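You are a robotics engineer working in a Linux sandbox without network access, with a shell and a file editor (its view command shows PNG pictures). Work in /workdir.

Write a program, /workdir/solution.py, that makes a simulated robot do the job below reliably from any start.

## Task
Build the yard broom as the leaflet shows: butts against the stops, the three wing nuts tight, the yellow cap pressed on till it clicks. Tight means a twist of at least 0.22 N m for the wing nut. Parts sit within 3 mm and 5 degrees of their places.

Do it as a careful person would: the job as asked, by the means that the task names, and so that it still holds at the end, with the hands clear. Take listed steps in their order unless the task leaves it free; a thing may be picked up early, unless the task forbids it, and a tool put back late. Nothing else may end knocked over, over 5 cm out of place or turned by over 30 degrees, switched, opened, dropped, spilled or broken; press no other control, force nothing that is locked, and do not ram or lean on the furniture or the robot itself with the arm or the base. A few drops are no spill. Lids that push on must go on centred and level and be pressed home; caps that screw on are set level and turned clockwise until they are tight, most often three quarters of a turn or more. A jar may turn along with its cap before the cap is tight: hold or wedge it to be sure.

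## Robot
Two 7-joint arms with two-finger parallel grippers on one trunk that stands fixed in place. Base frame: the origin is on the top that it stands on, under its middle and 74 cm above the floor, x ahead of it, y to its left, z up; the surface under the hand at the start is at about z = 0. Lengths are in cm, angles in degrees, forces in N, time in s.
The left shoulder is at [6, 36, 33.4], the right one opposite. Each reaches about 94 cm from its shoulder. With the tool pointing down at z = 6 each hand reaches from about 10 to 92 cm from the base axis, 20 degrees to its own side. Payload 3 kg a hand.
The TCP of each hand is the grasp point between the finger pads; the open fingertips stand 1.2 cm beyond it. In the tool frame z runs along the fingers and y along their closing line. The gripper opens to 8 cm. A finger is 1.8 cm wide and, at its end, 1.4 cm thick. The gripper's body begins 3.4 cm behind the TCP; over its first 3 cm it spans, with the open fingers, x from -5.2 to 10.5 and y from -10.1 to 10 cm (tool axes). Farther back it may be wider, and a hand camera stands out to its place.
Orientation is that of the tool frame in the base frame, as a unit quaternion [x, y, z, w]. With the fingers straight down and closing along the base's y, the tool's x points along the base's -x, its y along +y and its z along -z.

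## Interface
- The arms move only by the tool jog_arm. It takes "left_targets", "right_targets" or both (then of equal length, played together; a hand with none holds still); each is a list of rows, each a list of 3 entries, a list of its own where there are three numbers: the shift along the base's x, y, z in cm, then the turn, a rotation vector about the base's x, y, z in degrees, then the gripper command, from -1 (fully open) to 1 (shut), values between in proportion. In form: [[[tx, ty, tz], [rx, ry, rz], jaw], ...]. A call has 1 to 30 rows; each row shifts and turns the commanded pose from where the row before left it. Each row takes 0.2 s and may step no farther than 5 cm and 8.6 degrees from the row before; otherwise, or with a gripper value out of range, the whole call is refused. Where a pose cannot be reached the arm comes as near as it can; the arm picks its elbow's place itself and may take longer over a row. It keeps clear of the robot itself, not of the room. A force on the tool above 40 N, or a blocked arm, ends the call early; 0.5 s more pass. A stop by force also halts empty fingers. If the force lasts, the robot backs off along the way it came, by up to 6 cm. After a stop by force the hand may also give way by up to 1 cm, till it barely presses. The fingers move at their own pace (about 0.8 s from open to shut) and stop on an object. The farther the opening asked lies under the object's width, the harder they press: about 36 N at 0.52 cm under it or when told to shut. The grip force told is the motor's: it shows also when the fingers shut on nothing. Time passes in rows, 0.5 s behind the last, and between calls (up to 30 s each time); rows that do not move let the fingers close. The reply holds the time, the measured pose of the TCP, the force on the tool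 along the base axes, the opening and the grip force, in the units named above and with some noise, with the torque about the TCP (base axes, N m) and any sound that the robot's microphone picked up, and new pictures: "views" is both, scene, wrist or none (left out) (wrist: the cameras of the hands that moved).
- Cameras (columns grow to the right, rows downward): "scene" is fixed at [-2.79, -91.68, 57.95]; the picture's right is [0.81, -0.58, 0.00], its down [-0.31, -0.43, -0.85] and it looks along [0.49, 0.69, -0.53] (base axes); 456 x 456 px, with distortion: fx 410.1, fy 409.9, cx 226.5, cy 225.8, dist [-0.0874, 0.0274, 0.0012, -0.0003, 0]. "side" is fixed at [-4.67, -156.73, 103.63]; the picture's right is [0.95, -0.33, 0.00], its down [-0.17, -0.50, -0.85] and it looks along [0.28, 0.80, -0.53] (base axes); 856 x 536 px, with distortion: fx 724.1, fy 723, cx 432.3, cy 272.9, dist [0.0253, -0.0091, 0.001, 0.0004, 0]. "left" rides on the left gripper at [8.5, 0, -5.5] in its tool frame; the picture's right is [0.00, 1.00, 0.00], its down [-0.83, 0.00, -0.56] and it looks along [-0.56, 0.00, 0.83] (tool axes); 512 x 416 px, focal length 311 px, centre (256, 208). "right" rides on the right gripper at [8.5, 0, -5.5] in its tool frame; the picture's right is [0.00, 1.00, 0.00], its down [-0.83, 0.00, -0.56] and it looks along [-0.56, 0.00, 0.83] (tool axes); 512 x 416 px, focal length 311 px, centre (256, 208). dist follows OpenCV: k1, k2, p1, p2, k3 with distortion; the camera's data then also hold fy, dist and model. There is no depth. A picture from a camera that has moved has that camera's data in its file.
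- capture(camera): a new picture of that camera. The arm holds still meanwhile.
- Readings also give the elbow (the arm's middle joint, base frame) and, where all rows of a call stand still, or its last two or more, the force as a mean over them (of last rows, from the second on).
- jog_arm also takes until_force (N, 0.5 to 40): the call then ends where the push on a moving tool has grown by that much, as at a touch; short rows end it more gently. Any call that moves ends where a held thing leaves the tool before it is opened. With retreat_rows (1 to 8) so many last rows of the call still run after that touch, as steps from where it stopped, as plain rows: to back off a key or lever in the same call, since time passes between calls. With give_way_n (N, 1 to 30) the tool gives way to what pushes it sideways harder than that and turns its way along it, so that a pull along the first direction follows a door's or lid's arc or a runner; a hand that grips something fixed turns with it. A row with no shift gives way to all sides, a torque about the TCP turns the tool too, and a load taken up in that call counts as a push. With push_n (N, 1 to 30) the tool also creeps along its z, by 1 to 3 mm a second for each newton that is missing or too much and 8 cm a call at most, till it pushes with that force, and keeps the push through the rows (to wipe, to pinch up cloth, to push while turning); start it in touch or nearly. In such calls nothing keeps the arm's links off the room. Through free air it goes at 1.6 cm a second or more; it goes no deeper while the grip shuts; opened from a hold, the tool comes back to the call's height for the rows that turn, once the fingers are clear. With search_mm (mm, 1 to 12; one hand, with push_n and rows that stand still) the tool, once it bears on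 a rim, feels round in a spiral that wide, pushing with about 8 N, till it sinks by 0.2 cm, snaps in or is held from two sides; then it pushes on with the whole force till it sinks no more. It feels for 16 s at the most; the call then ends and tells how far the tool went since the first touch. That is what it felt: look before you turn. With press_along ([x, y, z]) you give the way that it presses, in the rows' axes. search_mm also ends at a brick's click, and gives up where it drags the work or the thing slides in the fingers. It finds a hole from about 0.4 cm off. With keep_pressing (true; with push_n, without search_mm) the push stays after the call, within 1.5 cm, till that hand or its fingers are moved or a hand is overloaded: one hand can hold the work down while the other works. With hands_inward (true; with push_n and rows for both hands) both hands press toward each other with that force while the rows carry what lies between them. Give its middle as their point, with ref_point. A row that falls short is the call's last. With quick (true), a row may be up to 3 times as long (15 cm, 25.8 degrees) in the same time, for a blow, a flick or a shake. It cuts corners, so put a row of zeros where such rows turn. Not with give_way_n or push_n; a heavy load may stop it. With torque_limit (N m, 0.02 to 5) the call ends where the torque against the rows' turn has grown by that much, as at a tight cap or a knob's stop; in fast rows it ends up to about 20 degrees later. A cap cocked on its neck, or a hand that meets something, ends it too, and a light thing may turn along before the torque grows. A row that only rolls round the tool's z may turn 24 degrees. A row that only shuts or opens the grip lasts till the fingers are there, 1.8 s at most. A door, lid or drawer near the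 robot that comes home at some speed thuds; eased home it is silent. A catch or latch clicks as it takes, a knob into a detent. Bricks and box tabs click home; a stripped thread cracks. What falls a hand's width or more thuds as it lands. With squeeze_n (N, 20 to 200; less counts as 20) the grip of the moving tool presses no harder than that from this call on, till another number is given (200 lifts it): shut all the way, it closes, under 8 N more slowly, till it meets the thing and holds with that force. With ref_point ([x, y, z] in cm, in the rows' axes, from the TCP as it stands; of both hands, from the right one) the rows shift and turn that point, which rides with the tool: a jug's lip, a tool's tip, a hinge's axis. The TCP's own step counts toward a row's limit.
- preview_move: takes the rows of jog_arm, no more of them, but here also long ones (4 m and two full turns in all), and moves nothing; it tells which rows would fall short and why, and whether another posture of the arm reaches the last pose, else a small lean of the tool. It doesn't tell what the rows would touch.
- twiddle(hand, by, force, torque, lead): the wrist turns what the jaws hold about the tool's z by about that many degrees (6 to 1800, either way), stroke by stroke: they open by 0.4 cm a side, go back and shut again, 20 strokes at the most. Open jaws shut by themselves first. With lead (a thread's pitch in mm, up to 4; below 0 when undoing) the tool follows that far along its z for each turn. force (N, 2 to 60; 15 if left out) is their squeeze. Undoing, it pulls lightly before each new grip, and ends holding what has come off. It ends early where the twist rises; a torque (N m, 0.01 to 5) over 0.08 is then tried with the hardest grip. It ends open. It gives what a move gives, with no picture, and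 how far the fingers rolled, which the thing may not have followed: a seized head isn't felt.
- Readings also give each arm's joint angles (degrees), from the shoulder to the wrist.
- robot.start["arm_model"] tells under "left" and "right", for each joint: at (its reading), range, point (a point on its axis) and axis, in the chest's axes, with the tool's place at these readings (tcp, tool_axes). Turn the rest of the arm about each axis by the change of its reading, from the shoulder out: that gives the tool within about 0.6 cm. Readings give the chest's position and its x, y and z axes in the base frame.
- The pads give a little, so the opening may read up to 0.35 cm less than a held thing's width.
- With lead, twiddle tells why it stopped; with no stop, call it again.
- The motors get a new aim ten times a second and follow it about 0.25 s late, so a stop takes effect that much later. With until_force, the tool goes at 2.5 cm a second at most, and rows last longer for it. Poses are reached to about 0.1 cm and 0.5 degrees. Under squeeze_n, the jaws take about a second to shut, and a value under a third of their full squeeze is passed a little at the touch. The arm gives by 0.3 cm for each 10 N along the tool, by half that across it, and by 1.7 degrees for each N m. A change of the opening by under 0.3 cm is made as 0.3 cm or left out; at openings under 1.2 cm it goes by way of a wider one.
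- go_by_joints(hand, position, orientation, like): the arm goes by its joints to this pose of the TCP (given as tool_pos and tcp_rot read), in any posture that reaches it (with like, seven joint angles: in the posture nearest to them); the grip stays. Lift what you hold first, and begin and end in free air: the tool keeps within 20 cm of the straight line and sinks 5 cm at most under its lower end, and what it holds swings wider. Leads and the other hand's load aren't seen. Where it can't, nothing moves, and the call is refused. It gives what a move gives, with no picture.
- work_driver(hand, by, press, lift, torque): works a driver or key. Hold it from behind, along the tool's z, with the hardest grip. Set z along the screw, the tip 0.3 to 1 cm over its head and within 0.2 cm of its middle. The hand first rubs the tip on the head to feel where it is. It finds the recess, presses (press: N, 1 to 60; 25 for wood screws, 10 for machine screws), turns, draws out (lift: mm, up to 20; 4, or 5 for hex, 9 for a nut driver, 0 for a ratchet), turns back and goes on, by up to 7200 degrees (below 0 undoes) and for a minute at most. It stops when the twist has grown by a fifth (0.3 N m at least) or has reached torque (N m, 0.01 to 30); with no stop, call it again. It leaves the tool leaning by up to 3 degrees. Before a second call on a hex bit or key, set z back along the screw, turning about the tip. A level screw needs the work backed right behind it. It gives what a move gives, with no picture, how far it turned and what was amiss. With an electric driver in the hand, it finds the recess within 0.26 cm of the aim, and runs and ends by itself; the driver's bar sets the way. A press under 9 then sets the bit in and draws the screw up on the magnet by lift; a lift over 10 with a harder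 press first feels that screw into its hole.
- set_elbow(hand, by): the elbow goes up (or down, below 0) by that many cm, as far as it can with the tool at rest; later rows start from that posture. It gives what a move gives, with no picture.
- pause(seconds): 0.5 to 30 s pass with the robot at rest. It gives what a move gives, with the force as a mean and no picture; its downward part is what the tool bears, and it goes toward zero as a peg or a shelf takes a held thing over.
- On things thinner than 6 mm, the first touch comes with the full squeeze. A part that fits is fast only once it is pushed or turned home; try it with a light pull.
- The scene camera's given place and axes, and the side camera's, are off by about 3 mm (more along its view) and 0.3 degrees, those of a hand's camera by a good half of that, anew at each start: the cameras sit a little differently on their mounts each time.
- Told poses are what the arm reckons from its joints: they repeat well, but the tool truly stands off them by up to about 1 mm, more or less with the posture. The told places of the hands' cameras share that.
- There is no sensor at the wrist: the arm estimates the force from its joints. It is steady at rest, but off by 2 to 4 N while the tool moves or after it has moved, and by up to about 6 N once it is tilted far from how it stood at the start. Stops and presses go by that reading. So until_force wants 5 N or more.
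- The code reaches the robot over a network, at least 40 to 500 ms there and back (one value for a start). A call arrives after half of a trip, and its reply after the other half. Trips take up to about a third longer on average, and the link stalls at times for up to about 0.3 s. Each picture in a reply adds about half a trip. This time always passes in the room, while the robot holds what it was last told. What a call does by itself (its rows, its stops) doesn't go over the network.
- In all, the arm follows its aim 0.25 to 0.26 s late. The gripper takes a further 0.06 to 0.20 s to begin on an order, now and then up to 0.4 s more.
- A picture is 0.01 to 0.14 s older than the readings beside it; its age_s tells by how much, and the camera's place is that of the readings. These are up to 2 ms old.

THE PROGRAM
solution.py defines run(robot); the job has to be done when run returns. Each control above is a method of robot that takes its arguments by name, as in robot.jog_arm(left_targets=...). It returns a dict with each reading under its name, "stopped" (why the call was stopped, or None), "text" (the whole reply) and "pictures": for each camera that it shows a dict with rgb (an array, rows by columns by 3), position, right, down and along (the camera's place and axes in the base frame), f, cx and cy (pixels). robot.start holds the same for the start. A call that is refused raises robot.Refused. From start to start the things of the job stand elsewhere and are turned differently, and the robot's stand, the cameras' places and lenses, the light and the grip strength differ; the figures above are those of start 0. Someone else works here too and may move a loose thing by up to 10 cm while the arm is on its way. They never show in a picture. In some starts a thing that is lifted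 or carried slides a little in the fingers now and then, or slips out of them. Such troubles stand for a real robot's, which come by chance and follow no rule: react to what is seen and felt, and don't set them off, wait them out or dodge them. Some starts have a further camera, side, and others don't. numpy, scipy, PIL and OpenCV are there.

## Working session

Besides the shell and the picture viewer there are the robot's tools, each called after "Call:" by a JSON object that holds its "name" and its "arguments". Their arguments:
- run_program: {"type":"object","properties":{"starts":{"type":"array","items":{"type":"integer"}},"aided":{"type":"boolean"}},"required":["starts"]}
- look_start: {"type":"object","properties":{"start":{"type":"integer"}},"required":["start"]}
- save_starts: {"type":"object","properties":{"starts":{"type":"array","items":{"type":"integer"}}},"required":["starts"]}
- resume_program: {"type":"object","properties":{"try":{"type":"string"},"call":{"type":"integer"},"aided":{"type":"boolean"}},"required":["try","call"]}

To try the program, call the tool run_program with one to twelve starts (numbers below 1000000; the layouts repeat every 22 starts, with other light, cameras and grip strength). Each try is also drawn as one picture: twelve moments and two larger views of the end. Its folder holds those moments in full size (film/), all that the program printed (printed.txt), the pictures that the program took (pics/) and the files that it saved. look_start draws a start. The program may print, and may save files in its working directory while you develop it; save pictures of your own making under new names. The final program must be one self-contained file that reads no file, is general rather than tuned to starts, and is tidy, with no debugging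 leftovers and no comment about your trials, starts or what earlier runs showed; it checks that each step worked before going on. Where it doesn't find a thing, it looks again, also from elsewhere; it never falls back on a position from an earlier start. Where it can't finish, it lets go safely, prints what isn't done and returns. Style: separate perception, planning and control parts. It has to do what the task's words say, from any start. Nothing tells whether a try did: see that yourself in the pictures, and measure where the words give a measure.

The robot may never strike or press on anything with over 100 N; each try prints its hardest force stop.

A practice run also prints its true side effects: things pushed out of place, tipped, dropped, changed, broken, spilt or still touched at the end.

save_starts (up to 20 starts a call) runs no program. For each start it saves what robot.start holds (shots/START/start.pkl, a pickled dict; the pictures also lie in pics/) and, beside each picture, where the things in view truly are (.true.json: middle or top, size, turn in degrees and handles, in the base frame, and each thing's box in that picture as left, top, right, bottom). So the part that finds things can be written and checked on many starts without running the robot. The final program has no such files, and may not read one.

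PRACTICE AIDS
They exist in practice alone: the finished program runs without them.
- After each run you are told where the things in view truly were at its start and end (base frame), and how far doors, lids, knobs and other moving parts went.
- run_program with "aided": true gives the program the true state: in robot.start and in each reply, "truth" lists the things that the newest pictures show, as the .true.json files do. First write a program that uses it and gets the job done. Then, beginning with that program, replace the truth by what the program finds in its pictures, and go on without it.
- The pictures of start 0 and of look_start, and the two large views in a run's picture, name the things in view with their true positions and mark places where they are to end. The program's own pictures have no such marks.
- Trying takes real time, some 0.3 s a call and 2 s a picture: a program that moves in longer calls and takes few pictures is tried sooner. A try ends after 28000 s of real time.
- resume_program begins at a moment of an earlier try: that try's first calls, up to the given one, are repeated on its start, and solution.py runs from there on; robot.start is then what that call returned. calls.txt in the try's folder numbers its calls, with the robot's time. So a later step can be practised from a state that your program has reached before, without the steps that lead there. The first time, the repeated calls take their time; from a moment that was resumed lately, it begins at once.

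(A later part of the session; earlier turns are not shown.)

Call:
{"name": "run_program", "arguments": {"starts": [0,1,2,3,4,5,6,8,9,11]}}

```text
start 0: the program ran to its end; ended at 63 s after 34 calls; force stops 0; side effects: none; picture: runs/023_start0/film.png
truly, at the start (base frame, cm): grooved broom shell middle [31.6, 7.3, 2.4], turned 165.0 degrees; broom bundle middle [18.3, -41.6, 1.2], turned -89.0 degrees; broom bundle middle [25.6, -41.7, 1.2], turned -86.0 degrees; broom bundle middle [31.6, -39.5, 1.2], turned -90.0 degrees; broom bundle middle [36.2, -40.4, 1.2], turned -90.0 degrees; broom bundle middle [41.2, -41.0, 1.2], turned -90.0 degrees; broom bundle middle [46.0, -41.0, 1.2], turned -90.0 degrees; broom bundle middle [50.8, -41.0, 1.2], turned -90.0 degrees; broom bundle middle [56.5, -34.4, 1.2], turned -90.0 degrees; broom handle middle [38.5, -13.5, 1.2], turned -180.0 degrees; handle grip middle [45.6, -19.1, 5.5], turned -115.0 degrees; clamp bar middle [57.2, 4.3, 2.2], turned 3.0 degrees; broom head cover middle [64.5, 36.4, 1.1], turned 19.0 degrees; washer middle [51.0, 15.5, 1.8], turned 93.0 degrees; washer middle [51.3, 10.5, 1.8], turned 93.0 degrees; washer middle [51.6, 5.5, 1.8], turned 93.0 degrees
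truly, at the end (base frame, cm): grooved broom shell middle [31.6, 7.3, 2.4], turned 165.0 degrees; broom bundle middle [18.3, -41.6, 1.2], turned -89.0 degrees; broom bundle middle [25.6, -41.7, 1.2], turned -86.0 degrees; broom bundle middle [31.6, -39.5, 1.2], turned -90.0 degrees; broom bundle middle [36.2, -40.4, 1.2], turned -90.0 degrees; broom bundle middle [41.2, -41.0, 1.2], turned -90.0 degrees; broom bundle middle [46.0, -41.0, 1.2], turned -90.0 degrees; broom bundle middle [50.8, -41.0, 1.2], turned -90.0 degrees; broom bundle middle [56.5, -34.4, 1.2], turned -90.0 degrees; broom handle middle [38.5, -13.5, 1.2], turned -180.0 degrees; handle grip middle [45.6, -19.1, 5.5], turned -115.0 degrees; clamp bar middle [57.2, 4.3, 2.2], turned 3.0 degrees; broom head cover middle [64.5, 36.4, 1.1], turned 19.0 degrees; washer middle [51.0, 15.5, 1.8], turned 93.0 degrees; washer middle [51.3, 10.5, 1.8], turned 93.0 degrees; washer middle [51.6, 5.5, 1.8], turned 93.0 degrees
ok

start 1: the program ran to its end; ended at 52 s after 30 calls; force stops 0; side effects: none; picture: runs/023_start1/film.png
truly, at the start (base frame, cm): grooved broom shell middle [31.4, 47.1, 2.4], turned 158.0 degrees; broom bundle middle [12.4, -1.6, 1.2], turned -107.0 degrees; broom bundle middle [24.5, -5.4, 1.2], turned -91.0 degrees; broom bundle middle [31.6, -1.0, 1.2], turned -90.0 degrees; broom bundle middle [36.4, -1.0, 1.2], turned -90.0 degrees; broom bundle middle [41.2, -1.0, 1.2], turned -90.0 degrees; broom bundle middle [46.0, -1.0, 1.2], turned -90.0 degrees; broom bundle middle [50.8, -1.0, 1.2], turned -90.0 degrees; broom bundle middle [60.0, -0.6, 1.2], turned -94.0 degrees; broom handle middle [37.0, 28.1, 1.2], turned 179.0 degrees; handle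 grip middle [16.5, 24.3, 5.5], turned -122.0 degrees; clamp bar middle [53.9, 45.3, 2.2], turned -1.0 degrees; broom head cover middle [55.1, 74.4, 1.1], turned -68.0 degrees; washer middle [48.6, 57.0, 1.8], turned 89.0 degrees; washer middle [48.5, 52.0, 1.8], turned 89.0 degrees; washer middle [48.4, 47.0, 1.8], turned 89.0 degrees
truly, at the end (base frame, cm): grooved broom shell middle [31.4, 47.1, 2.4], turned 158.0 degrees; broom bundle middle [12.4, -1.6, 1.2], turned -107.0 degrees; broom bundle middle [24.5, -5.4, 1.2], turned -91.0 degrees; broom bundle middle [31.6, -1.0, 1.2], turned -90.0 degrees; broom bundle middle [36.4, -1.0, 1.2], turned -90.0 degrees; broom bundle middle [41.2, -1.0, 1.2], turned -90.0 degrees; broom bundle middle [46.0, -1.0, 1.2], turned -90.0 degrees; broom bundle middle [50.8, -1.0, 1.2], turned -90.0 degrees; broom bundle middle [60.0, -0.6, 1.2], turned -94.0 degrees; broom handle middle [37.0, 28.1, 1.2], turned 179.0 degrees; handle grip middle [16.5, 24.3, 5.5], turned -122.0 degrees; clamp bar middle [53.9, 45.3, 2.2], turned -1.0 degrees; broom head cover middle [55.1, 74.4, 1.1], turned -68.0 degrees; washer middle [48.6, 57.0, 1.8], turned 89.0 degrees; washer middle [48.5, 52.0, 1.8], turned 89.0 degrees; washer middle [48.4, 47.0, 1.8], turned 89.0 degrees
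ok

start 2: the program ran to its end; ended at 67 s after 36 calls; force stops 0; side effects: none; picture: runs/023_start2/film.png
truly, at the start (base frame, cm): grooved broom shell middle [31.6, 27.9, 2.4], turned -100.0 degrees; broom bundle middle [15.1, -12.5, 1.2], turned -68.0 degrees; broom bundle middle [26.8, -21.0, 1.2], turned -90.0 degrees; broom bundle middle [31.6, -21.0, 1.2], turned -90.0 degrees; broom bundle middle [36.4, -21.0, 1.2], turned -90.0 degrees; broom bundle middle [41.2, -21.0, 1.2], turned -90.0 degrees; broom bundle middle [46.0, -21.0, 1.2], turned -90.0 degrees; broom bundle middle [50.7, -21.6, 1.2], turned -91.0 degrees; broom bundle middle [60.5, -16.3, 1.2], turned -85.0 degrees; broom handle middle [28.5, 13.3, 1.2], turned 179.0 degrees; handle grip middle [69.3, -12.2, 5.5], turned 17.0 degrees; clamp bar middle [55.8, 28.2, 2.2], turned 2.0 degrees; broom head cover middle [62.8, 56.3, 1.1], turned 98.0 degrees; washer middle [49.8, 39.6, 1.8], turned 92.0 degrees; washer middle [50.0, 34.6, 1.8], turned 92.0 degrees; washer middle [50.1, 29.6, 1.8], turned 92.0 degrees
truly, at the end (base frame, cm): grooved broom shell middle [31.6, 27.9, 2.4], turned -100.0 degrees; broom bundle middle [15.1, -12.5, 1.2], turned -68.0 degrees; broom bundle middle [26.8, -21.0, 1.2], turned -90.0 degrees; broom bundle middle [31.6, -21.0, 1.2], turned -90.0 degrees; broom bundle middle [36.4, -21.0, 1.2], turned -90.0 degrees; broom bundle middle [41.2, -21.0, 1.2], turned -90.0 degrees; broom bundle middle [46.0, -21.0, 1.2], turned -90.0 degrees; broom bundle middle [50.7, -21.6, 1.2], turned -91.0 degrees; broom bundle middle [60.5, -16.3, 1.2], turned -85.0 degrees; broom handle middle [28.5, 13.3, 1.2], turned 179.0 degrees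; handle grip middle [69.3, -12.2, 5.5], turned 17.0 degrees; clamp bar middle [55.8, 28.2, 2.2], turned 2.0 degrees; broom head cover middle [62.8, 56.3, 1.1], turned 98.0 degrees; washer middle [49.8, 39.6, 1.8], turned 92.0 degrees; washer middle [50.0, 34.6, 1.8], turned 92.0 degrees; washer middle [50.1, 29.6, 1.8], turned 92.0 degrees
ok

start 3: the program ran to its end; ended at 66 s after 35 calls; force stops 0; side effects: none; picture: runs/023_start3/film.png
truly, at the start (base frame, cm): grooved broom shell middle [26.3, 39.4, 2.4], turned -166.0 degrees; broom bundle middle [16.8, -5.7, 1.2], turned -91.0 degrees; broom bundle middle [25.8, -10.7, 1.2], turned -92.0 degrees; broom bundle middle [31.6, -11.0, 1.2], turned -90.0 degrees; broom bundle middle [36.4, -11.0, 1.2], turned -90.0 degrees; broom bundle middle [41.2, -11.0, 1.2], turned -90.0 degrees; broom bundle middle [46.0, -11.0, 1.2], turned -90.0 degrees; broom bundle middle [50.8, -11.0, 1.2], turned -90.0 degrees; broom bundle middle [56.6, -11.6, 1.2], turned -94.0 degrees; broom handle middle [27.1, 18.2, 1.2], turned 180.0 degrees; handle grip middle [63.1, -1.9, 5.5], turned -137.0 degrees; clamp bar middle [52.8, 38.0, 2.2], turned 8.0 degrees; broom head cover middle [55.3, 66.3, 1.1], turned 121.0 degrees; washer middle [45.7, 48.6, 1.8], turned 98.0 degrees; washer middle [46.4, 43.7, 1.8], turned 98.0 degrees; washer middle [47.0, 38.7, 1.8], turned 98.0 degrees
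truly, at the end (base frame, cm): grooved broom shell middle [26.3, 39.4, 2.4], turned -166.0 degrees; broom bundle middle [16.8, -5.7, 1.2], turned -91.0 degrees; broom bundle middle [25.8, -10.7, 1.2], turned -92.0 degrees; broom bundle middle [31.6, -11.0, 1.2], turned -90.0 degrees; broom bundle middle [36.4, -11.0, 1.2], turned -90.0 degrees; broom bundle middle [41.2, -11.0, 1.2], turned -90.0 degrees; broom bundle middle [46.0, -11.0, 1.2], turned -90.0 degrees; broom bundle middle [50.8, -11.0, 1.2], turned -90.0 degrees; broom bundle middle [56.6, -11.6, 1.2], turned -94.0 degrees; broom handle middle [27.1, 18.2, 1.2], turned 180.0 degrees; handle grip middle [63.1, -1.9, 5.5], turned -137.0 degrees; clamp bar middle [52.8, 38.0, 2.2], turned 8.0 degrees; broom head cover middle [55.3, 66.3, 1.1], turned 121.0 degrees; washer middle [45.7, 48.6, 1.8], turned 98.0 degrees; washer middle [46.4, 43.7, 1.8], turned 98.0 degrees; washer middle [47.0, 38.7, 1.8], turned 98.0 degrees
ok

start 4: the program ran to its end; ended at 60 s after 30 calls; force stops 0; side effects: none; picture: runs/023_start4/film.png
truly, at the start (base frame, cm): grooved broom shell middle [33.0, 30.1, 2.4], turned -90.0 degrees; broom bundle middle [14.6, -1.4, 1.2], turned -92.0 degrees; broom bundle middle [26.2, -12.0, 1.2], turned -88.0 degrees; broom bundle middle [31.6, -11.0, 1.2], turned -90.0 degrees; broom bundle middle [36.5, -13.2, 1.2], turned -90.0 degrees; broom bundle middle [41.2, -11.0, 1.2], turned -90.0 degrees; broom bundle middle [46.0, -11.0, 1.2], turned -90.0 degrees; broom bundle middle [50.8, -11.0, 1.2], turned -90.0 degrees; broom bundle middle [58.7, -5.0, 1.2], turned -91.0 degrees; broom handle middle [36.3, 17.9, 1.2], turned 177.0 degrees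; handle grip middle [33.2, 46.7, 5.5], turned 71.0 degrees; clamp bar middle [54.7, 35.4, 2.2], turned -1.0 degrees; broom head cover middle [47.8, 63.7, 1.1], turned -82.0 degrees; washer middle [49.2, 47.0, 1.8], turned 89.0 degrees; washer middle [49.1, 42.0, 1.8], turned 89.0 degrees; washer middle [49.1, 37.0, 1.8], turned 89.0 degrees
truly, at the end (base frame, cm): grooved broom shell middle [33.0, 30.1, 2.4], turned -90.0 degrees; broom bundle middle [14.6, -1.4, 1.2], turned -92.0 degrees; broom bundle middle [26.2, -12.0, 1.2], turned -88.0 degrees; broom bundle middle [31.6, -11.0, 1.2], turned -90.0 degrees; broom bundle middle [36.5, -13.2, 1.2], turned -90.0 degrees; broom bundle middle [41.2, -11.0, 1.2], turned -90.0 degrees; broom bundle middle [46.0, -11.0, 1.2], turned -90.0 degrees; broom bundle middle [50.8, -11.0, 1.2], turned -90.0 degrees; broom bundle middle [58.7, -5.0, 1.2], turned -91.0 degrees; broom handle middle [36.3, 17.9, 1.2], turned 177.0 degrees; handle grip middle [33.2, 46.7, 5.5], turned 71.0 degrees; clamp bar middle [54.7, 35.4, 2.2], turned -1.0 degrees; broom head cover middle [47.8, 63.7, 1.1], turned -82.0 degrees; washer middle [49.2, 47.0, 1.8], turned 89.0 degrees; washer middle [49.1, 42.0, 1.8], turned 89.0 degrees; washer middle [49.1, 37.0, 1.8], turned 89.0 degrees
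ok

start 5: the program ran to its end; ended at 57 s after 30 calls; force stops 0; side effects: none; picture: runs/023_start5/film.png
truly, at the start (base frame, cm): grooved broom shell middle [30.6, 25.3, 2.4], turned 1.0 degrees; broom bundle middle [14.4, -11.8, 1.2], turned -76.0 degrees; broom bundle middle [25.9, -21.0, 1.2], turned -88.0 degrees; broom bundle middle [31.6, -21.0, 1.2], turned -90.0 degrees; broom bundle middle [36.4, -21.0, 1.2], turned -90.0 degrees; broom bundle middle [41.2, -21.0, 1.2], turned -90.0 degrees; broom bundle middle [46.0, -21.0, 1.2], turned -90.0 degrees; broom bundle middle [50.8, -21.0, 1.2], turned -90.0 degrees; broom bundle middle [59.3, -21.8, 1.2], turned -96.0 degrees; broom handle middle [38.5, 6.5, 1.2], turned -180.0 degrees; handle grip middle [43.4, 24.6, 5.5], turned -104.0 degrees; clamp bar middle [57.2, 23.1, 2.2], turned 0.0 degrees; broom head cover middle [46.5, 49.2, 1.1], turned 105.0 degrees; washer middle [51.5, 34.5, 1.8], turned 90.0 degrees; washer middle [51.5, 29.5, 1.8], turned 90.0 degrees; washer middle [51.6, 24.5, 1.8], turned 90.0 degrees
truly, at the end (base frame, cm): grooved broom shell middle [30.6, 25.3, 2.4], turned 1.0 degrees; broom bundle middle [14.4, -11.8, 1.2], turned -76.0 degrees; broom bundle middle [25.9, -21.0, 1.2], turned -88.0 degrees; broom bundle middle [31.6, -21.0, 1.2], turned -90.0 degrees; broom bundle middle [36.4, -21.0, 1.2], turned -90.0 degrees; broom bundle middle [41.2, -21.0, 1.2], turned -90.0 degrees; broom bundle middle [46.0, -21.0, 1.2], turned -90.0 degrees; broom bundle middle [50.8, -21.0, 1.2], turned -90.0 degrees; broom bundle middle [59.3, -21.8, 1.2], turned -96.0 degrees; broom handle middle [38.5, 6.5, 1.2], turned -180.0 degrees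; handle grip middle [43.4, 24.6, 5.5], turned -104.0 degrees; clamp bar middle [57.2, 23.1, 2.2], turned 0.0 degrees; broom head cover middle [46.5, 49.2, 1.1], turned 105.0 degrees; washer middle [51.5, 34.5, 1.8], turned 90.0 degrees; washer middle [51.5, 29.5, 1.8], turned 90.0 degrees; washer middle [51.6, 24.5, 1.8], turned 90.0 degrees
ok

start 6: the program ran to its end; ended at 69 s after 32 calls; force stops 0; side effects: none; picture: runs/023_start6/film.png
truly, at the start (base frame, cm): grooved broom shell middle [25.6, 5.3, 2.4], turned -89.0 degrees; broom bundle middle [17.5, -38.0, 1.2], turned -85.0 degrees; broom bundle middle [25.5, -41.5, 1.2], turned -87.0 degrees; broom bundle middle [31.6, -41.0, 1.2], turned -90.0 degrees; broom bundle middle [36.4, -41.0, 1.2], turned -90.0 degrees; broom bundle middle [41.2, -41.0, 1.2], turned -90.0 degrees; broom bundle middle [46.0, -41.0, 1.2], turned -90.0 degrees; broom bundle middle [50.8, -41.0, 1.2], turned -90.0 degrees; broom bundle middle [60.8, -34.1, 1.2], turned -88.0 degrees; broom handle middle [33.6, -12.3, 1.2], turned -179.0 degrees; handle grip middle [27.8, -18.2, 5.5], turned -27.0 degrees; clamp bar middle [56.7, 7.6, 2.2], turned -12.0 degrees; broom head cover middle [54.7, 32.1, 1.1], turned -89.0 degrees; washer middle [53.7, 20.0, 1.8], turned 78.0 degrees; washer middle [52.6, 15.1, 1.8], turned 78.0 degrees; washer middle [51.6, 10.3, 1.8], turned 78.0 degrees
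truly, at the end (base frame, cm): grooved broom shell middle [25.6, 5.3, 2.4], turned -89.0 degrees; broom bundle middle [17.5, -38.0, 1.2], turned -85.0 degrees; broom bundle middle [25.5, -41.5, 1.2], turned -87.0 degrees; broom bundle middle [31.6, -41.0, 1.2], turned -90.0 degrees; broom bundle middle [36.4, -41.0, 1.2], turned -90.0 degrees; broom bundle middle [41.2, -41.0, 1.2], turned -90.0 degrees; broom bundle middle [46.0, -41.0, 1.2], turned -90.0 degrees; broom bundle middle [50.8, -41.0, 1.2], turned -90.0 degrees; broom bundle middle [60.8, -34.1, 1.2], turned -88.0 degrees; broom handle middle [33.6, -12.3, 1.2], turned -179.0 degrees; handle grip middle [27.8, -18.2, 5.5], turned -27.0 degrees; clamp bar middle [56.7, 7.6, 2.2], turned -12.0 degrees; broom head cover middle [54.7, 32.1, 1.1], turned -89.0 degrees; washer middle [53.7, 20.0, 1.8], turned 78.0 degrees; washer middle [52.6, 15.1, 1.8], turned 78.0 degrees; washer middle [51.6, 10.3, 1.8], turned 78.0 degrees
ok

start 8: the program ran to its end; ended at 51 s after 30 calls; force stops 0; side effects: none; picture: runs/023_start8/film.png
truly, at the start (base frame, cm): grooved broom shell middle [31.3, 48.6, 2.4], turned 153.0 degrees; broom bundle middle [12.0, -2.8, 1.2], turned -99.0 degrees; broom bundle middle [19.3, -8.9, 1.2], turned -90.0 degrees; broom bundle middle [27.4, -14.1, 1.2], turned -92.0 degrees; broom bundle middle [34.5, -14.8, 1.2], turned -92.0 degrees; broom bundle middle [39.7, -11.8, 1.2], turned -90.0 degrees; broom bundle middle [46.0, -11.0, 1.2], turned -90.0 degrees; broom bundle middle [50.8, -12.1, 1.2], turned -90.0 degrees; broom bundle middle [58.3, -12.9, 1.2], turned -99.0 degrees; broom handle middle [37.6, 16.3, 1.2], turned 178.0 degrees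; handle grip middle [30.7, 29.9, 5.5], turned -8.0 degrees; clamp bar middle [57.2, 35.0, 2.2], turned 1.0 degrees; broom head cover middle [65.3, 62.6, 1.1], turned -67.0 degrees; washer middle [51.4, 46.5, 1.8], turned 91.0 degrees; washer middle [51.5, 41.5, 1.8], turned 91.0 degrees; washer middle [51.6, 36.5, 1.8], turned 91.0 degrees
truly, at the end (base frame, cm): grooved broom shell middle [31.3, 48.6, 2.4], turned 153.0 degrees; broom bundle middle [12.0, -2.8, 1.2], turned -99.0 degrees; broom bundle middle [19.3, -8.9, 1.2], turned -90.0 degrees; broom bundle middle [27.4, -14.1, 1.2], turned -92.0 degrees; broom bundle middle [34.5, -14.8, 1.2], turned -92.0 degrees; broom bundle middle [39.7, -11.8, 1.2], turned -90.0 degrees; broom bundle middle [46.0, -11.0, 1.2], turned -90.0 degrees; broom bundle middle [50.8, -12.1, 1.2], turned -90.0 degrees; broom bundle middle [58.3, -12.9, 1.2], turned -99.0 degrees; broom handle middle [37.6, 16.3, 1.2], turned 178.0 degrees; handle grip middle [30.7, 29.9, 5.5], turned -8.0 degrees; clamp bar middle [57.2, 35.0, 2.2], turned 1.0 degrees; broom head cover middle [65.3, 62.6, 1.1], turned -67.0 degrees; washer middle [51.4, 46.5, 1.8], turned 91.0 degrees; washer middle [51.5, 41.5, 1.8], turned 91.0 degrees; washer middle [51.6, 36.5, 1.8], turned 91.0 degrees
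ok

start 9: the program ran to its end; ended at 59 s after 30 calls; force stops 0; side effects: none; picture: runs/023_start9/film.png
truly, at the start (base frame, cm): grooved broom shell middle [31.0, 38.9, 2.4], turned 38.0 degrees; broom bundle middle [16.5, -9.1, 1.2], turned -73.0 degrees; broom bundle middle [26.8, -11.0, 1.2], turned -90.0 degrees; broom bundle middle [31.6, -11.0, 1.2], turned -90.0 degrees; broom bundle middle [36.4, -11.0, 1.2], turned -90.0 degrees; broom bundle middle [41.2, -11.0, 1.2], turned -90.0 degrees; broom bundle middle [46.0, -11.0, 1.2], turned -90.0 degrees; broom bundle middle [50.8, -11.0, 1.2], turned -90.0 degrees; broom bundle middle [60.3, -11.8, 1.2], turned -91.0 degrees; broom handle middle [34.4, 15.9, 1.2], turned -177.0 degrees; handle grip middle [58.3, 13.7, 5.5], turned -69.0 degrees; clamp bar middle [56.0, 33.9, 2.2], turned 4.0 degrees; broom head cover middle [46.2, 69.1, 1.1], turned 101.0 degrees; washer middle [49.7, 45.0, 1.8], turned 94.0 degrees; washer middle [50.0, 40.0, 1.8], turned 94.0 degrees; washer middle [50.3, 35.0, 1.8], turned 94.0 degrees
truly, at the end (base frame, cm): grooved broom shell middle [31.0, 38.9, 2.4], turned 38.0 degrees; broom bundle middle [16.5, -9.1, 1.2], turned -73.0 degrees; broom bundle middle [26.8, -11.0, 1.2], turned -90.0 degrees; broom bundle middle [31.6, -11.0, 1.2], turned -90.0 degrees; broom bundle middle [36.4, -11.0, 1.2], turned -90.0 degrees; broom bundle middle [41.2, -11.0, 1.2], turned -90.0 degrees; broom bundle middle [46.0, -11.0, 1.2], turned -90.0 degrees; broom bundle middle [50.8, -11.0, 1.2], turned -90.0 degrees; broom bundle middle [60.3, -11.8, 1.2], turned -91.0 degrees; broom handle middle [34.4, 15.9, 1.2], turned -177.0 degrees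; handle grip middle [58.3, 13.7, 5.5], turned -69.0 degrees; clamp bar middle [56.0, 33.9, 2.2], turned 4.0 degrees; broom head cover middle [46.2, 69.1, 1.1], turned 101.0 degrees; washer middle [49.7, 45.0, 1.8], turned 94.0 degrees; washer middle [50.0, 40.0, 1.8], turned 94.0 degrees; washer middle [50.3, 35.0, 1.8], turned 94.0 degrees
ok

start 11: the program ran to its end; ended at 120 s after 67 calls; force stops 0; side effects: none; picture: runs/023_start11/film.png
truly, at the start (base frame, cm): grooved broom shell middle [31.4, 9.6, 2.4], turned -10.0 degrees; broom bundle middle [18.3, -32.7, 1.2], turned -83.0 degrees; broom bundle middle [25.4, -41.6, 1.2], turned -90.0 degrees; broom bundle middle [31.2, -40.9, 1.2], turned -92.0 degrees; broom bundle middle [36.4, -41.0, 1.2], turned -90.0 degrees; broom bundle middle [41.2, -41.0, 1.2], turned -90.0 degrees; broom bundle middle [46.0, -41.0, 1.2], turned -90.0 degrees; broom bundle middle [50.8, -41.0, 1.2], turned -90.0 degrees; broom bundle middle [58.1, -36.3, 1.2], turned -85.0 degrees; broom handle middle [40.7, -13.4, 1.2], turned 176.0 degrees; handle grip middle [15.8, -10.4, 5.5], turned -12.0 degrees; clamp bar middle [51.5, 7.6, 2.2], turned 4.0 degrees; broom head cover middle [66.3, 37.5, 1.1], turned 172.0 degrees; washer middle [45.2, 18.7, 1.8], turned 94.0 degrees; washer middle [45.5, 13.7, 1.8], turned 94.0 degrees; washer middle [45.8, 8.8, 1.8], turned 94.0 degrees
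truly, at the end (base frame, cm): grooved broom shell middle [31.4, 9.6, 2.4], turned -10.0 degrees; broom bundle middle [18.3, -32.7, 1.2], turned -83.0 degrees; broom bundle middle [25.4, -41.6, 1.2], turned -90.0 degrees; broom bundle middle [31.2, -40.9, 1.2], turned -92.0 degrees; broom bundle middle [36.4, -41.0, 1.2], turned -90.0 degrees; broom bundle middle [41.2, -41.0, 1.2], turned -90.0 degrees; broom bundle middle [46.0, -41.0, 1.2], turned -90.0 degrees; broom bundle middle [50.8, -41.0, 1.2], turned -90.0 degrees; broom bundle middle [58.1, -36.3, 1.2], turned -85.0 degrees; broom handle middle [40.7, -13.4, 1.2], turned 176.0 degrees; handle grip middle [15.8, -10.4, 5.5], turned -12.0 degrees; clamp bar middle [51.5, 7.6, 2.2], turned 4.0 degrees; broom head cover middle [66.3, 37.5, 1.1], turned 172.0 degrees; washer middle [45.2, 18.7, 1.8], turned 94.0 degrees; washer middle [45.5, 13.7, 1.8], turned 94.0 degrees; washer middle [45.8, 8.8, 1.8], turned 94.0 degrees
ok
```

```bash
cd /workdir && wc -l src/*.py dev/*.py && cat build.py
```

```text
    88 src/p00_head.py
   195 src/p10_shapes.py
   236 src/p20_view.py
   243 src/p30_find.py
   710 src/p40_plan.py
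   112 src/p50_control.py
   224 src/p60_handle.py
   158 src/p70_job.py
    75 dev/ba.py
    38 dev/ba2.py
    23 dev/ba3.py
    38 dev/ba4.py
    35 dev/ba5.py
    27 dev/ba_shell.py
    23 dev/e1.py
    28 dev/e2.py
    28 dev/e3.py
    25 dev/e4.py
    25 dev/e5.py
    35 dev/e6.py
    42 dev/explib.py
    12 dev/full.py
    78 dev/hooks.py
    21 dev/mosaic.py
  1966 dev/prog.py
     6 dev/show.py
     5 dev/stock.py
    10 dev/t.py
    36 dev/tl.py
    37 dev/vis.py
  4579 total
import glob,sys
parts=sorted(glob.glob('/workdir/src/p*.py'))
code=''.join(open(p).read() for p in parts)
open('/workdir/dev/prog.py','w').write(code)
if len(sys.argv)>1:
    extra='' if sys.argv[1]=='final' else open('/workdir/dev/hooks.py').read()+''.join(open(f'/workdir/dev/{a}').read() for a in sys.argv[1:] if a!='dbg')
    open('/workdir/solution.py','w').write(code+extra)
```

```bash
cd /workdir && cat src/p00*.py src/p10*.py
```

```text
"""Build the yard broom of the leaflet with two arms and their hand cameras.

Lengths are in cm, angles in degrees, forces in N. The file has five parts: the
shapes of the things, perception, planning, control, and the steps of the job.
"""
import copy
import functools
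import itertools
from collections import namedtuple

import cv2
import numpy as np
from scipy import ndimage
from scipy.spatial.transform import Rotation

EX, EY, EZ = np.eye(3)


class Trouble(Exception):
    """A step did not work out; the message tells what was seen or felt."""


class NoWay(Trouble):
    """A hand cannot get to where it was sent, and has not set out."""


def unit(v):
    v = np.asarray(v, float)
    return v / np.maximum(np.linalg.norm(v, axis=-1, keepdims=True), 1e-12)


def wrap(angle, period=360.0):
    return (angle + period / 2) % period - period / 2


def heading(v):
    return float(np.degrees(np.arctan2(v[1], v[0])))


def level(yaw):
    """The level unit vector with this heading."""
    return np.array([np.cos(np.radians(yaw)), np.sin(np.radians(yaw)), 0.0])


def turn(vector):
    """Rotation matrix of a rotation vector in degrees."""
    return cv2.Rodrigues(np.radians(np.asarray(vector, float)))[0]


def turn_vector(matrix):
    return np.degrees(Rotation.from_matrix(matrix).as_rotvec())


class Pose:
    """A rigid motion: rotation matrix R, then shift p."""

    def __init__(self, p=(0, 0, 0), R=None):
        self.p = np.array(p, float)
        self.R = np.eye(3) if R is None else np.array(R, float)

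    @staticmethod
    def flat(x, y, z, yaw):
        return Pose((x, y, z), turn(yaw * EZ))

    @property
    def yaw(self):
        return heading(self.R[:, 0])

    def __call__(self, points):
        return np.asarray(points, float) @ self.R.T + self.p

    def __matmul__(self, other):
        return Pose(self(other.p), self.R @ other.R)

    def inv(self):
        return Pose(-self.R.T @ self.p, self.R.T)

    def shifted(self, shift):
        return Pose(self.p + shift, self.R)

    def varied(self, change):
        """The pose after a shift change[:3] and a turn change[3:], both in its own axes."""
        return self @ Pose(change[:3], turn(change[3:6]))


def tool_pose(p, yaw=0.0, pitch=0.0, roll=0.0):
    """Fingers down, the camera looking along yaw; pitch > 0 points the fingers that way too."""
    return Pose(p, turn(yaw * EZ) @ turn(-pitch * EY) @ turn(roll * EX) @ np.diag([-1.0, 1.0, -1.0]))


# ======================================================================================
# Shapes of the things. Each is a function of the eye's place, in the thing's own axes,
# and lists the edges that show from there. The named cue is stronger on an edge's left.
# ======================================================================================

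Edge = namedtuple("Edge", "points tangents cue")

# Shell and cover: origin on the underside, x toward the handle.
OUTLINE = np.array([(-7.4, -12), (0.95, -12), (7.4, -2.33), (7.4, 2.33), (0.95, 12), (-7.4, 12)])
STUDS = np.array([(-3.915, 10.61, 0), (-3.915, -10.61, 0), (4.195, 0, 0)])
SHELL_FLOOR, STUD_TOP, STUD_RADIUS, HOLE_RADIUS = 0.6, 4.8, 0.3, 0.35
FAN_CENTRE, FAN_STEP, STOP_RADIUS, STOP_THICK, STOP_TOP = 52.9, 2.37, 53.28, 0.53, 2.19
COVER_THICK, KNOB_X, KNOB_WIDTH, KNOB_TOP = 0.6, -3.915, 2.0, 2.2
# Clamp bar: origin on its top face, y along it. The tray's origin is its middle, x toward the bar.
BAR_HALF, BAR_THICK, BAR_ON_TRAY = (1.3, 11.8), 0.3, (2.94, 0.0, 2.3)
TRAY_HALF, TRAY_TOP = (4.8, 13.5), 0.8
WASHERS_ON_TRAY = [(-2.7, y, 1.9) for y in (1.5, 6.5, 11.5)]
WASHER_RADIUS, WASHER_THICK = 1.08, 0.2
# Bundle, handle, grip and cap: x along the axis, from the butt, the thick end or the mouth.
BUNDLE_LENGTH, BUTT_RADIUS, TIP_RADIUS, TIE, TIE_RADIUS = 35.0, 0.9, 1.5, (9.5, 11.3), 1.1
HANDLE_LENGTH, HANDLE_STEP, HANDLE_RADIUS, SPIGOT_RADIUS, HANDLE_HOLE = 33.0, 20.0, 1.2, 1.0, 3.1
GRIP_LENGTH, GRIP_RADIUS = 11.0, 1.47
CAP_BODY, CAP_LENGTH, CAP_RADIUS, CAP_DEPTH = 2.3, 4.3, 1.4, 2.0
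# Wing nut: origin on its underside, z along the thread, the wings along x.
BOSS_RADIUS, BOSS_HEIGHT, WING_HALF = 0.7, 0.9, 0.13
WING = np.array([(0.7, 0.3), (1.12, 0.5), (1.7, 1.3), (1.65, 1.7), (1.45, 1.9), (1.2, 1.88), (0.87, 1.74),
                 (0.56, 0.9)])
# The leaflet's board: origin at the middle of its foot, x away from the reader.
LEAFLET_HALF, LEAFLET_LEAN = 21.0, 58.0


def line(a, b, count, cue, margin=0.07):
    a, b = np.array(a, float), np.array(b, float)
    share = np.linspace(margin, 1 - margin, count)[:, None]
    return Edge(a + share * (b - a), np.tile(unit(b - a), (count, 1)), cue)


def arc(centre, radius, count, cue, start=0.0, end=360.0, e1=EX, e2=EY):
    angle = np.radians(start + (np.arange(count) + 0.5) / count * (end - start))[:, None]
    spoke = np.cos(angle) * e1 + np.sin(angle) * e2
    tangent = np.sign(end - start) * (np.cos(angle) * e2 - np.sin(angle) * e1)
    return Edge(np.asarray(centre) + radius * spoke, tangent, cue)


def polygon(corners, z, spacing, cue):
    """The sides of a level polygon whose corners run anticlockwise."""
    return [line((*a, z), (*b, z), max(3, int(np.linalg.norm(b - a) / spacing)), cue)
            for a, b in zip(corners, np.roll(corners, -1, axis=0))]


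def rectangle(half_x, half_y, centre=(0, 0)):
    return np.array([(-1, -1), (1, -1), (1, 1), (-1, 1)]) * (half_x, half_y) + centre


def eye_axes(a, axis, eye):
    """Across the axis: the direction to the eye, the one at right angles, and the distance."""
    toward = eye - a - axis * ((eye - a) @ axis)
    return unit(toward), np.cross(axis, unit(toward)), np.linalg.norm(toward)


def flanks(a, b, radius_a, radius_b, eye, count, cue):
    """The two outlines of a round rod from a to b."""
    a, b = np.array(a, float), np.array(b, float)
    near, side, distance = eye_axes(a, unit(b - a), eye)
    lean = min(radius_a / max(distance, 1e-6), 0.95)
    right, left = (lean * near + sign * np.sqrt(1 - lean ** 2) * side for sign in (1, -1))
    return [line(a + radius_a * right, b + radius_b * right, count, cue),
            line(b + radius_b * left, a + radius_a * left, count, cue)]


def rod_end(centre, outward, radius, eye, count, cue, spread=60.0):
    """The part of a rod's end that stands against the background."""
    centre = np.array(centre, float)
    near, side, _ = eye_axes(centre, outward, eye)
    if (eye - centre) @ outward > 0:
        return arc(centre, radius, count, cue, -spread, spread, -near, -side)
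    return arc(centre, radius, count, cue, spread, -spread, near, side)


def stud_edges(eye, foot):
    edges = []
    for stud in STUDS:
        edges += flanks(stud + foot * EZ, stud + (STUD_TOP - 0.1) * EZ, STUD_RADIUS, STUD_RADIUS,
                        eye, 5, "any")
        edges.append(arc(stud + STUD_TOP * EZ, 0.2, 8, "any"))
    return edges


def stud_shape(eye):
    """The end of one stud, from its top: its grey is warmer than the blue of the cover."""
    return (flanks(-1.1 * EZ, -0.1 * EZ, STUD_RADIUS, STUD_RADIUS, eye, 5, "warm")
            + [rod_end(-0.1 * EZ, EZ, STUD_RADIUS, eye, 12, "warm", 85)])


def shell_shape(eye):
    edges = polygon(OUTLINE, SHELL_FLOOR, 0.6, "blue")
    for radius in (STOP_RADIUS, STOP_RADIUS - STOP_THICK):
        edges.append(arc((FAN_CENTRE, 0, STOP_TOP), radius, 24, "any", 171, 189))
    for y in (-1.67, -1.29, 1.29, 1.67):
        edges.append(line((1.25, y, 1.88), (7.17, y, 1.88), 8, "any"))
    return edges + stud_edges(eye, 3.0)


def cover_shape(eye):
    holes = [arc(stud + COVER_THICK * EZ, HOLE_RADIUS, 12, "dark") for stud in STUDS]
    return polygon(OUTLINE, COVER_THICK, 0.6, "blue") + holes


def bar_shape(eye):
    holes = [arc((0, stud[1], 0), HOLE_RADIUS, 16, "any") for stud in STUDS[:2]]
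    return polygon(rectangle(*BAR_HALF), 0.0, 0.35, "any") + holes


def tray_shape(eye):
    """The three sides that the bar does not hide, and the bar."""
    sides = polygon(rectangle(*TRAY_HALF), TRAY_TOP, 0.4, "warm")
    return sides[:1] + sides[2:] + polygon(rectangle(*BAR_HALF, BAR_ON_TRAY[:2]), BAR_ON_TRAY[2], 0.8, "any")


def washer_shape(eye):
    return [arc(-0.05 * EZ, WASHER_RADIUS, 36, "any"), arc((0, 0, 0), 0.33, 16, "any")]


def bundle_shape(eye):
    """From close by, the stripes of the sticks drown all but the tie. Its ends are less exact than the butt."""
    start, end = TIE[0] * EX, TIE[1] * EX
    close = np.hypot(eye[1], eye[2]) < 8.0
    tie = (flanks(start, end, TIE_RADIUS, TIE_RADIUS, eye, 12 if close else 4, "green")
           + [rod_end(centre, outward, 1.0, eye, 12 if close else 3, "green", 45)
              for centre, outward in ((start, -EX), (end, EX))])
    if close:
        return tie
    return (tie + flanks((0, 0, 0), start, BUTT_RADIUS, BUTT_RADIUS, eye, 16, "warm")
            + flanks(end, BUNDLE_LENGTH * EX, BUTT_RADIUS, TIP_RADIUS - 0.05, eye, 30, "warm")
            + [rod_end((0, 0, 0), -EX, BUTT_RADIUS, eye, 20, "warm")])


def handle_shape(eye):
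    step, end = HANDLE_STEP * EX, HANDLE_LENGTH * EX
    return (flanks((0, 0, 0), step, HANDLE_RADIUS, HANDLE_RADIUS, eye, 36, "warm")
            + flanks(step, end, SPIGOT_RADIUS, SPIGOT_RADIUS, eye, 24, "warm")
            + [rod_end((0, 0, 0), -EX, HANDLE_RADIUS, eye, 8, "warm"),
               rod_end(end, EX, SPIGOT_RADIUS, eye, 8, "warm"),
               arc((HANDLE_HOLE, 0, HANDLE_RADIUS - 0.02), HOLE_RADIUS, 20, "dark")])


def grip_shape(eye):
    end = GRIP_LENGTH * EX
    return (flanks((0, 0, 0), end, GRIP_RADIUS, GRIP_RADIUS, eye, 24, "dark")
            + [rod_end((0, 0, 0), -EX, GRIP_RADIUS, eye, 12, "dark", 70),
               rod_end(end, EX, GRIP_RADIUS, eye, 12, "dark", 70)])


def cap_shape(eye):
    end = CAP_BODY * EX
    shoulder = rod_end(end, EX, CAP_RADIUS, eye, 12, "yellow", 85)
    beside_loop = np.r_[0:4, 8:12]
    return (flanks((0, 0, 0), end, CAP_RADIUS, CAP_RADIUS, eye, 10, "yellow")
            + [rod_end((0, 0, 0), -EX, CAP_RADIUS, eye, 16, "yellow", 75),
               Edge(shoulder.points[beside_loop], shoulder.tangents[beside_loop], "yellow")])


def nut_shape(eye):
    top = BOSS_HEIGHT * EZ
    edges = flanks((0, 0, 0), top, BOSS_RADIUS, BOSS_RADIUS, eye, 4, "any")
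    edges.append(rod_end((0, 0, 0), -EZ, BOSS_RADIUS, eye, 8, "any"))
    if unit(eye)[2] > 0.4:
        edges += [arc(top, BOSS_RADIUS, 20, "any"), arc(top, 0.36, 12, "any")]
    else:
        edges.append(rod_end(top, EZ, BOSS_RADIUS, eye, 6, "any", 45))
    for side in (1, -1):
        for (xa, za), (xb, zb) in zip(WING, WING[1:]):
            count = max(1, int(np.hypot(xb - xa, zb - za) / 0.16))
            rim_shows = unit(eye) @ unit((side * (zb - za), 0, xa - xb)) > 0.45
            for y in (WING_HALF, -WING_HALF) if rim_shows else (np.copysign(WING_HALF, eye[1]),):
                edges.append(line((side * xa, y, za), (side * xb, y, zb), count, "any", 0.5 / count))
    return edges


def leaflet_shape(eye):
    foot, up = LEAFLET_HALF * EY, 12.0 * (turn(-LEAFLET_LEAN * EY) @ EX)
    return [line(foot, -foot, 40, "light"), line(-foot, up - foot, 14, "light"),
            line(up + foot, foot, 14, "light")]


def pads_shape(opening):
    """The black finger pads as the hand's own camera sees them, in the tool's axes."""
    sides = [((0.85, 0.1, 0.942), (0.85, 0.8, 0.942), 8), ((0.896, 0.94, 0.8), (0.896, 0.94, -0.45), 14),
             ((0.55, 0.842, -0.56), (-0.65, 0.842, -0.56), 10),
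             ((-0.85, 0.75, -0.592), (-0.85, 0.15, -0.592), 8), ((-0.85, 0.006, -0.5), (-0.85, 0.006, -0.05), 6)]
    out, mirror = opening / 2 * EY, np.array([1, -1, 1])
    return ([line(b + out, a + out, count, "dark") for a, b, count in sides]
            + [line((a + out) * mirror, (b + out) * mirror, count, "dark") for a, b, count in sides])
```

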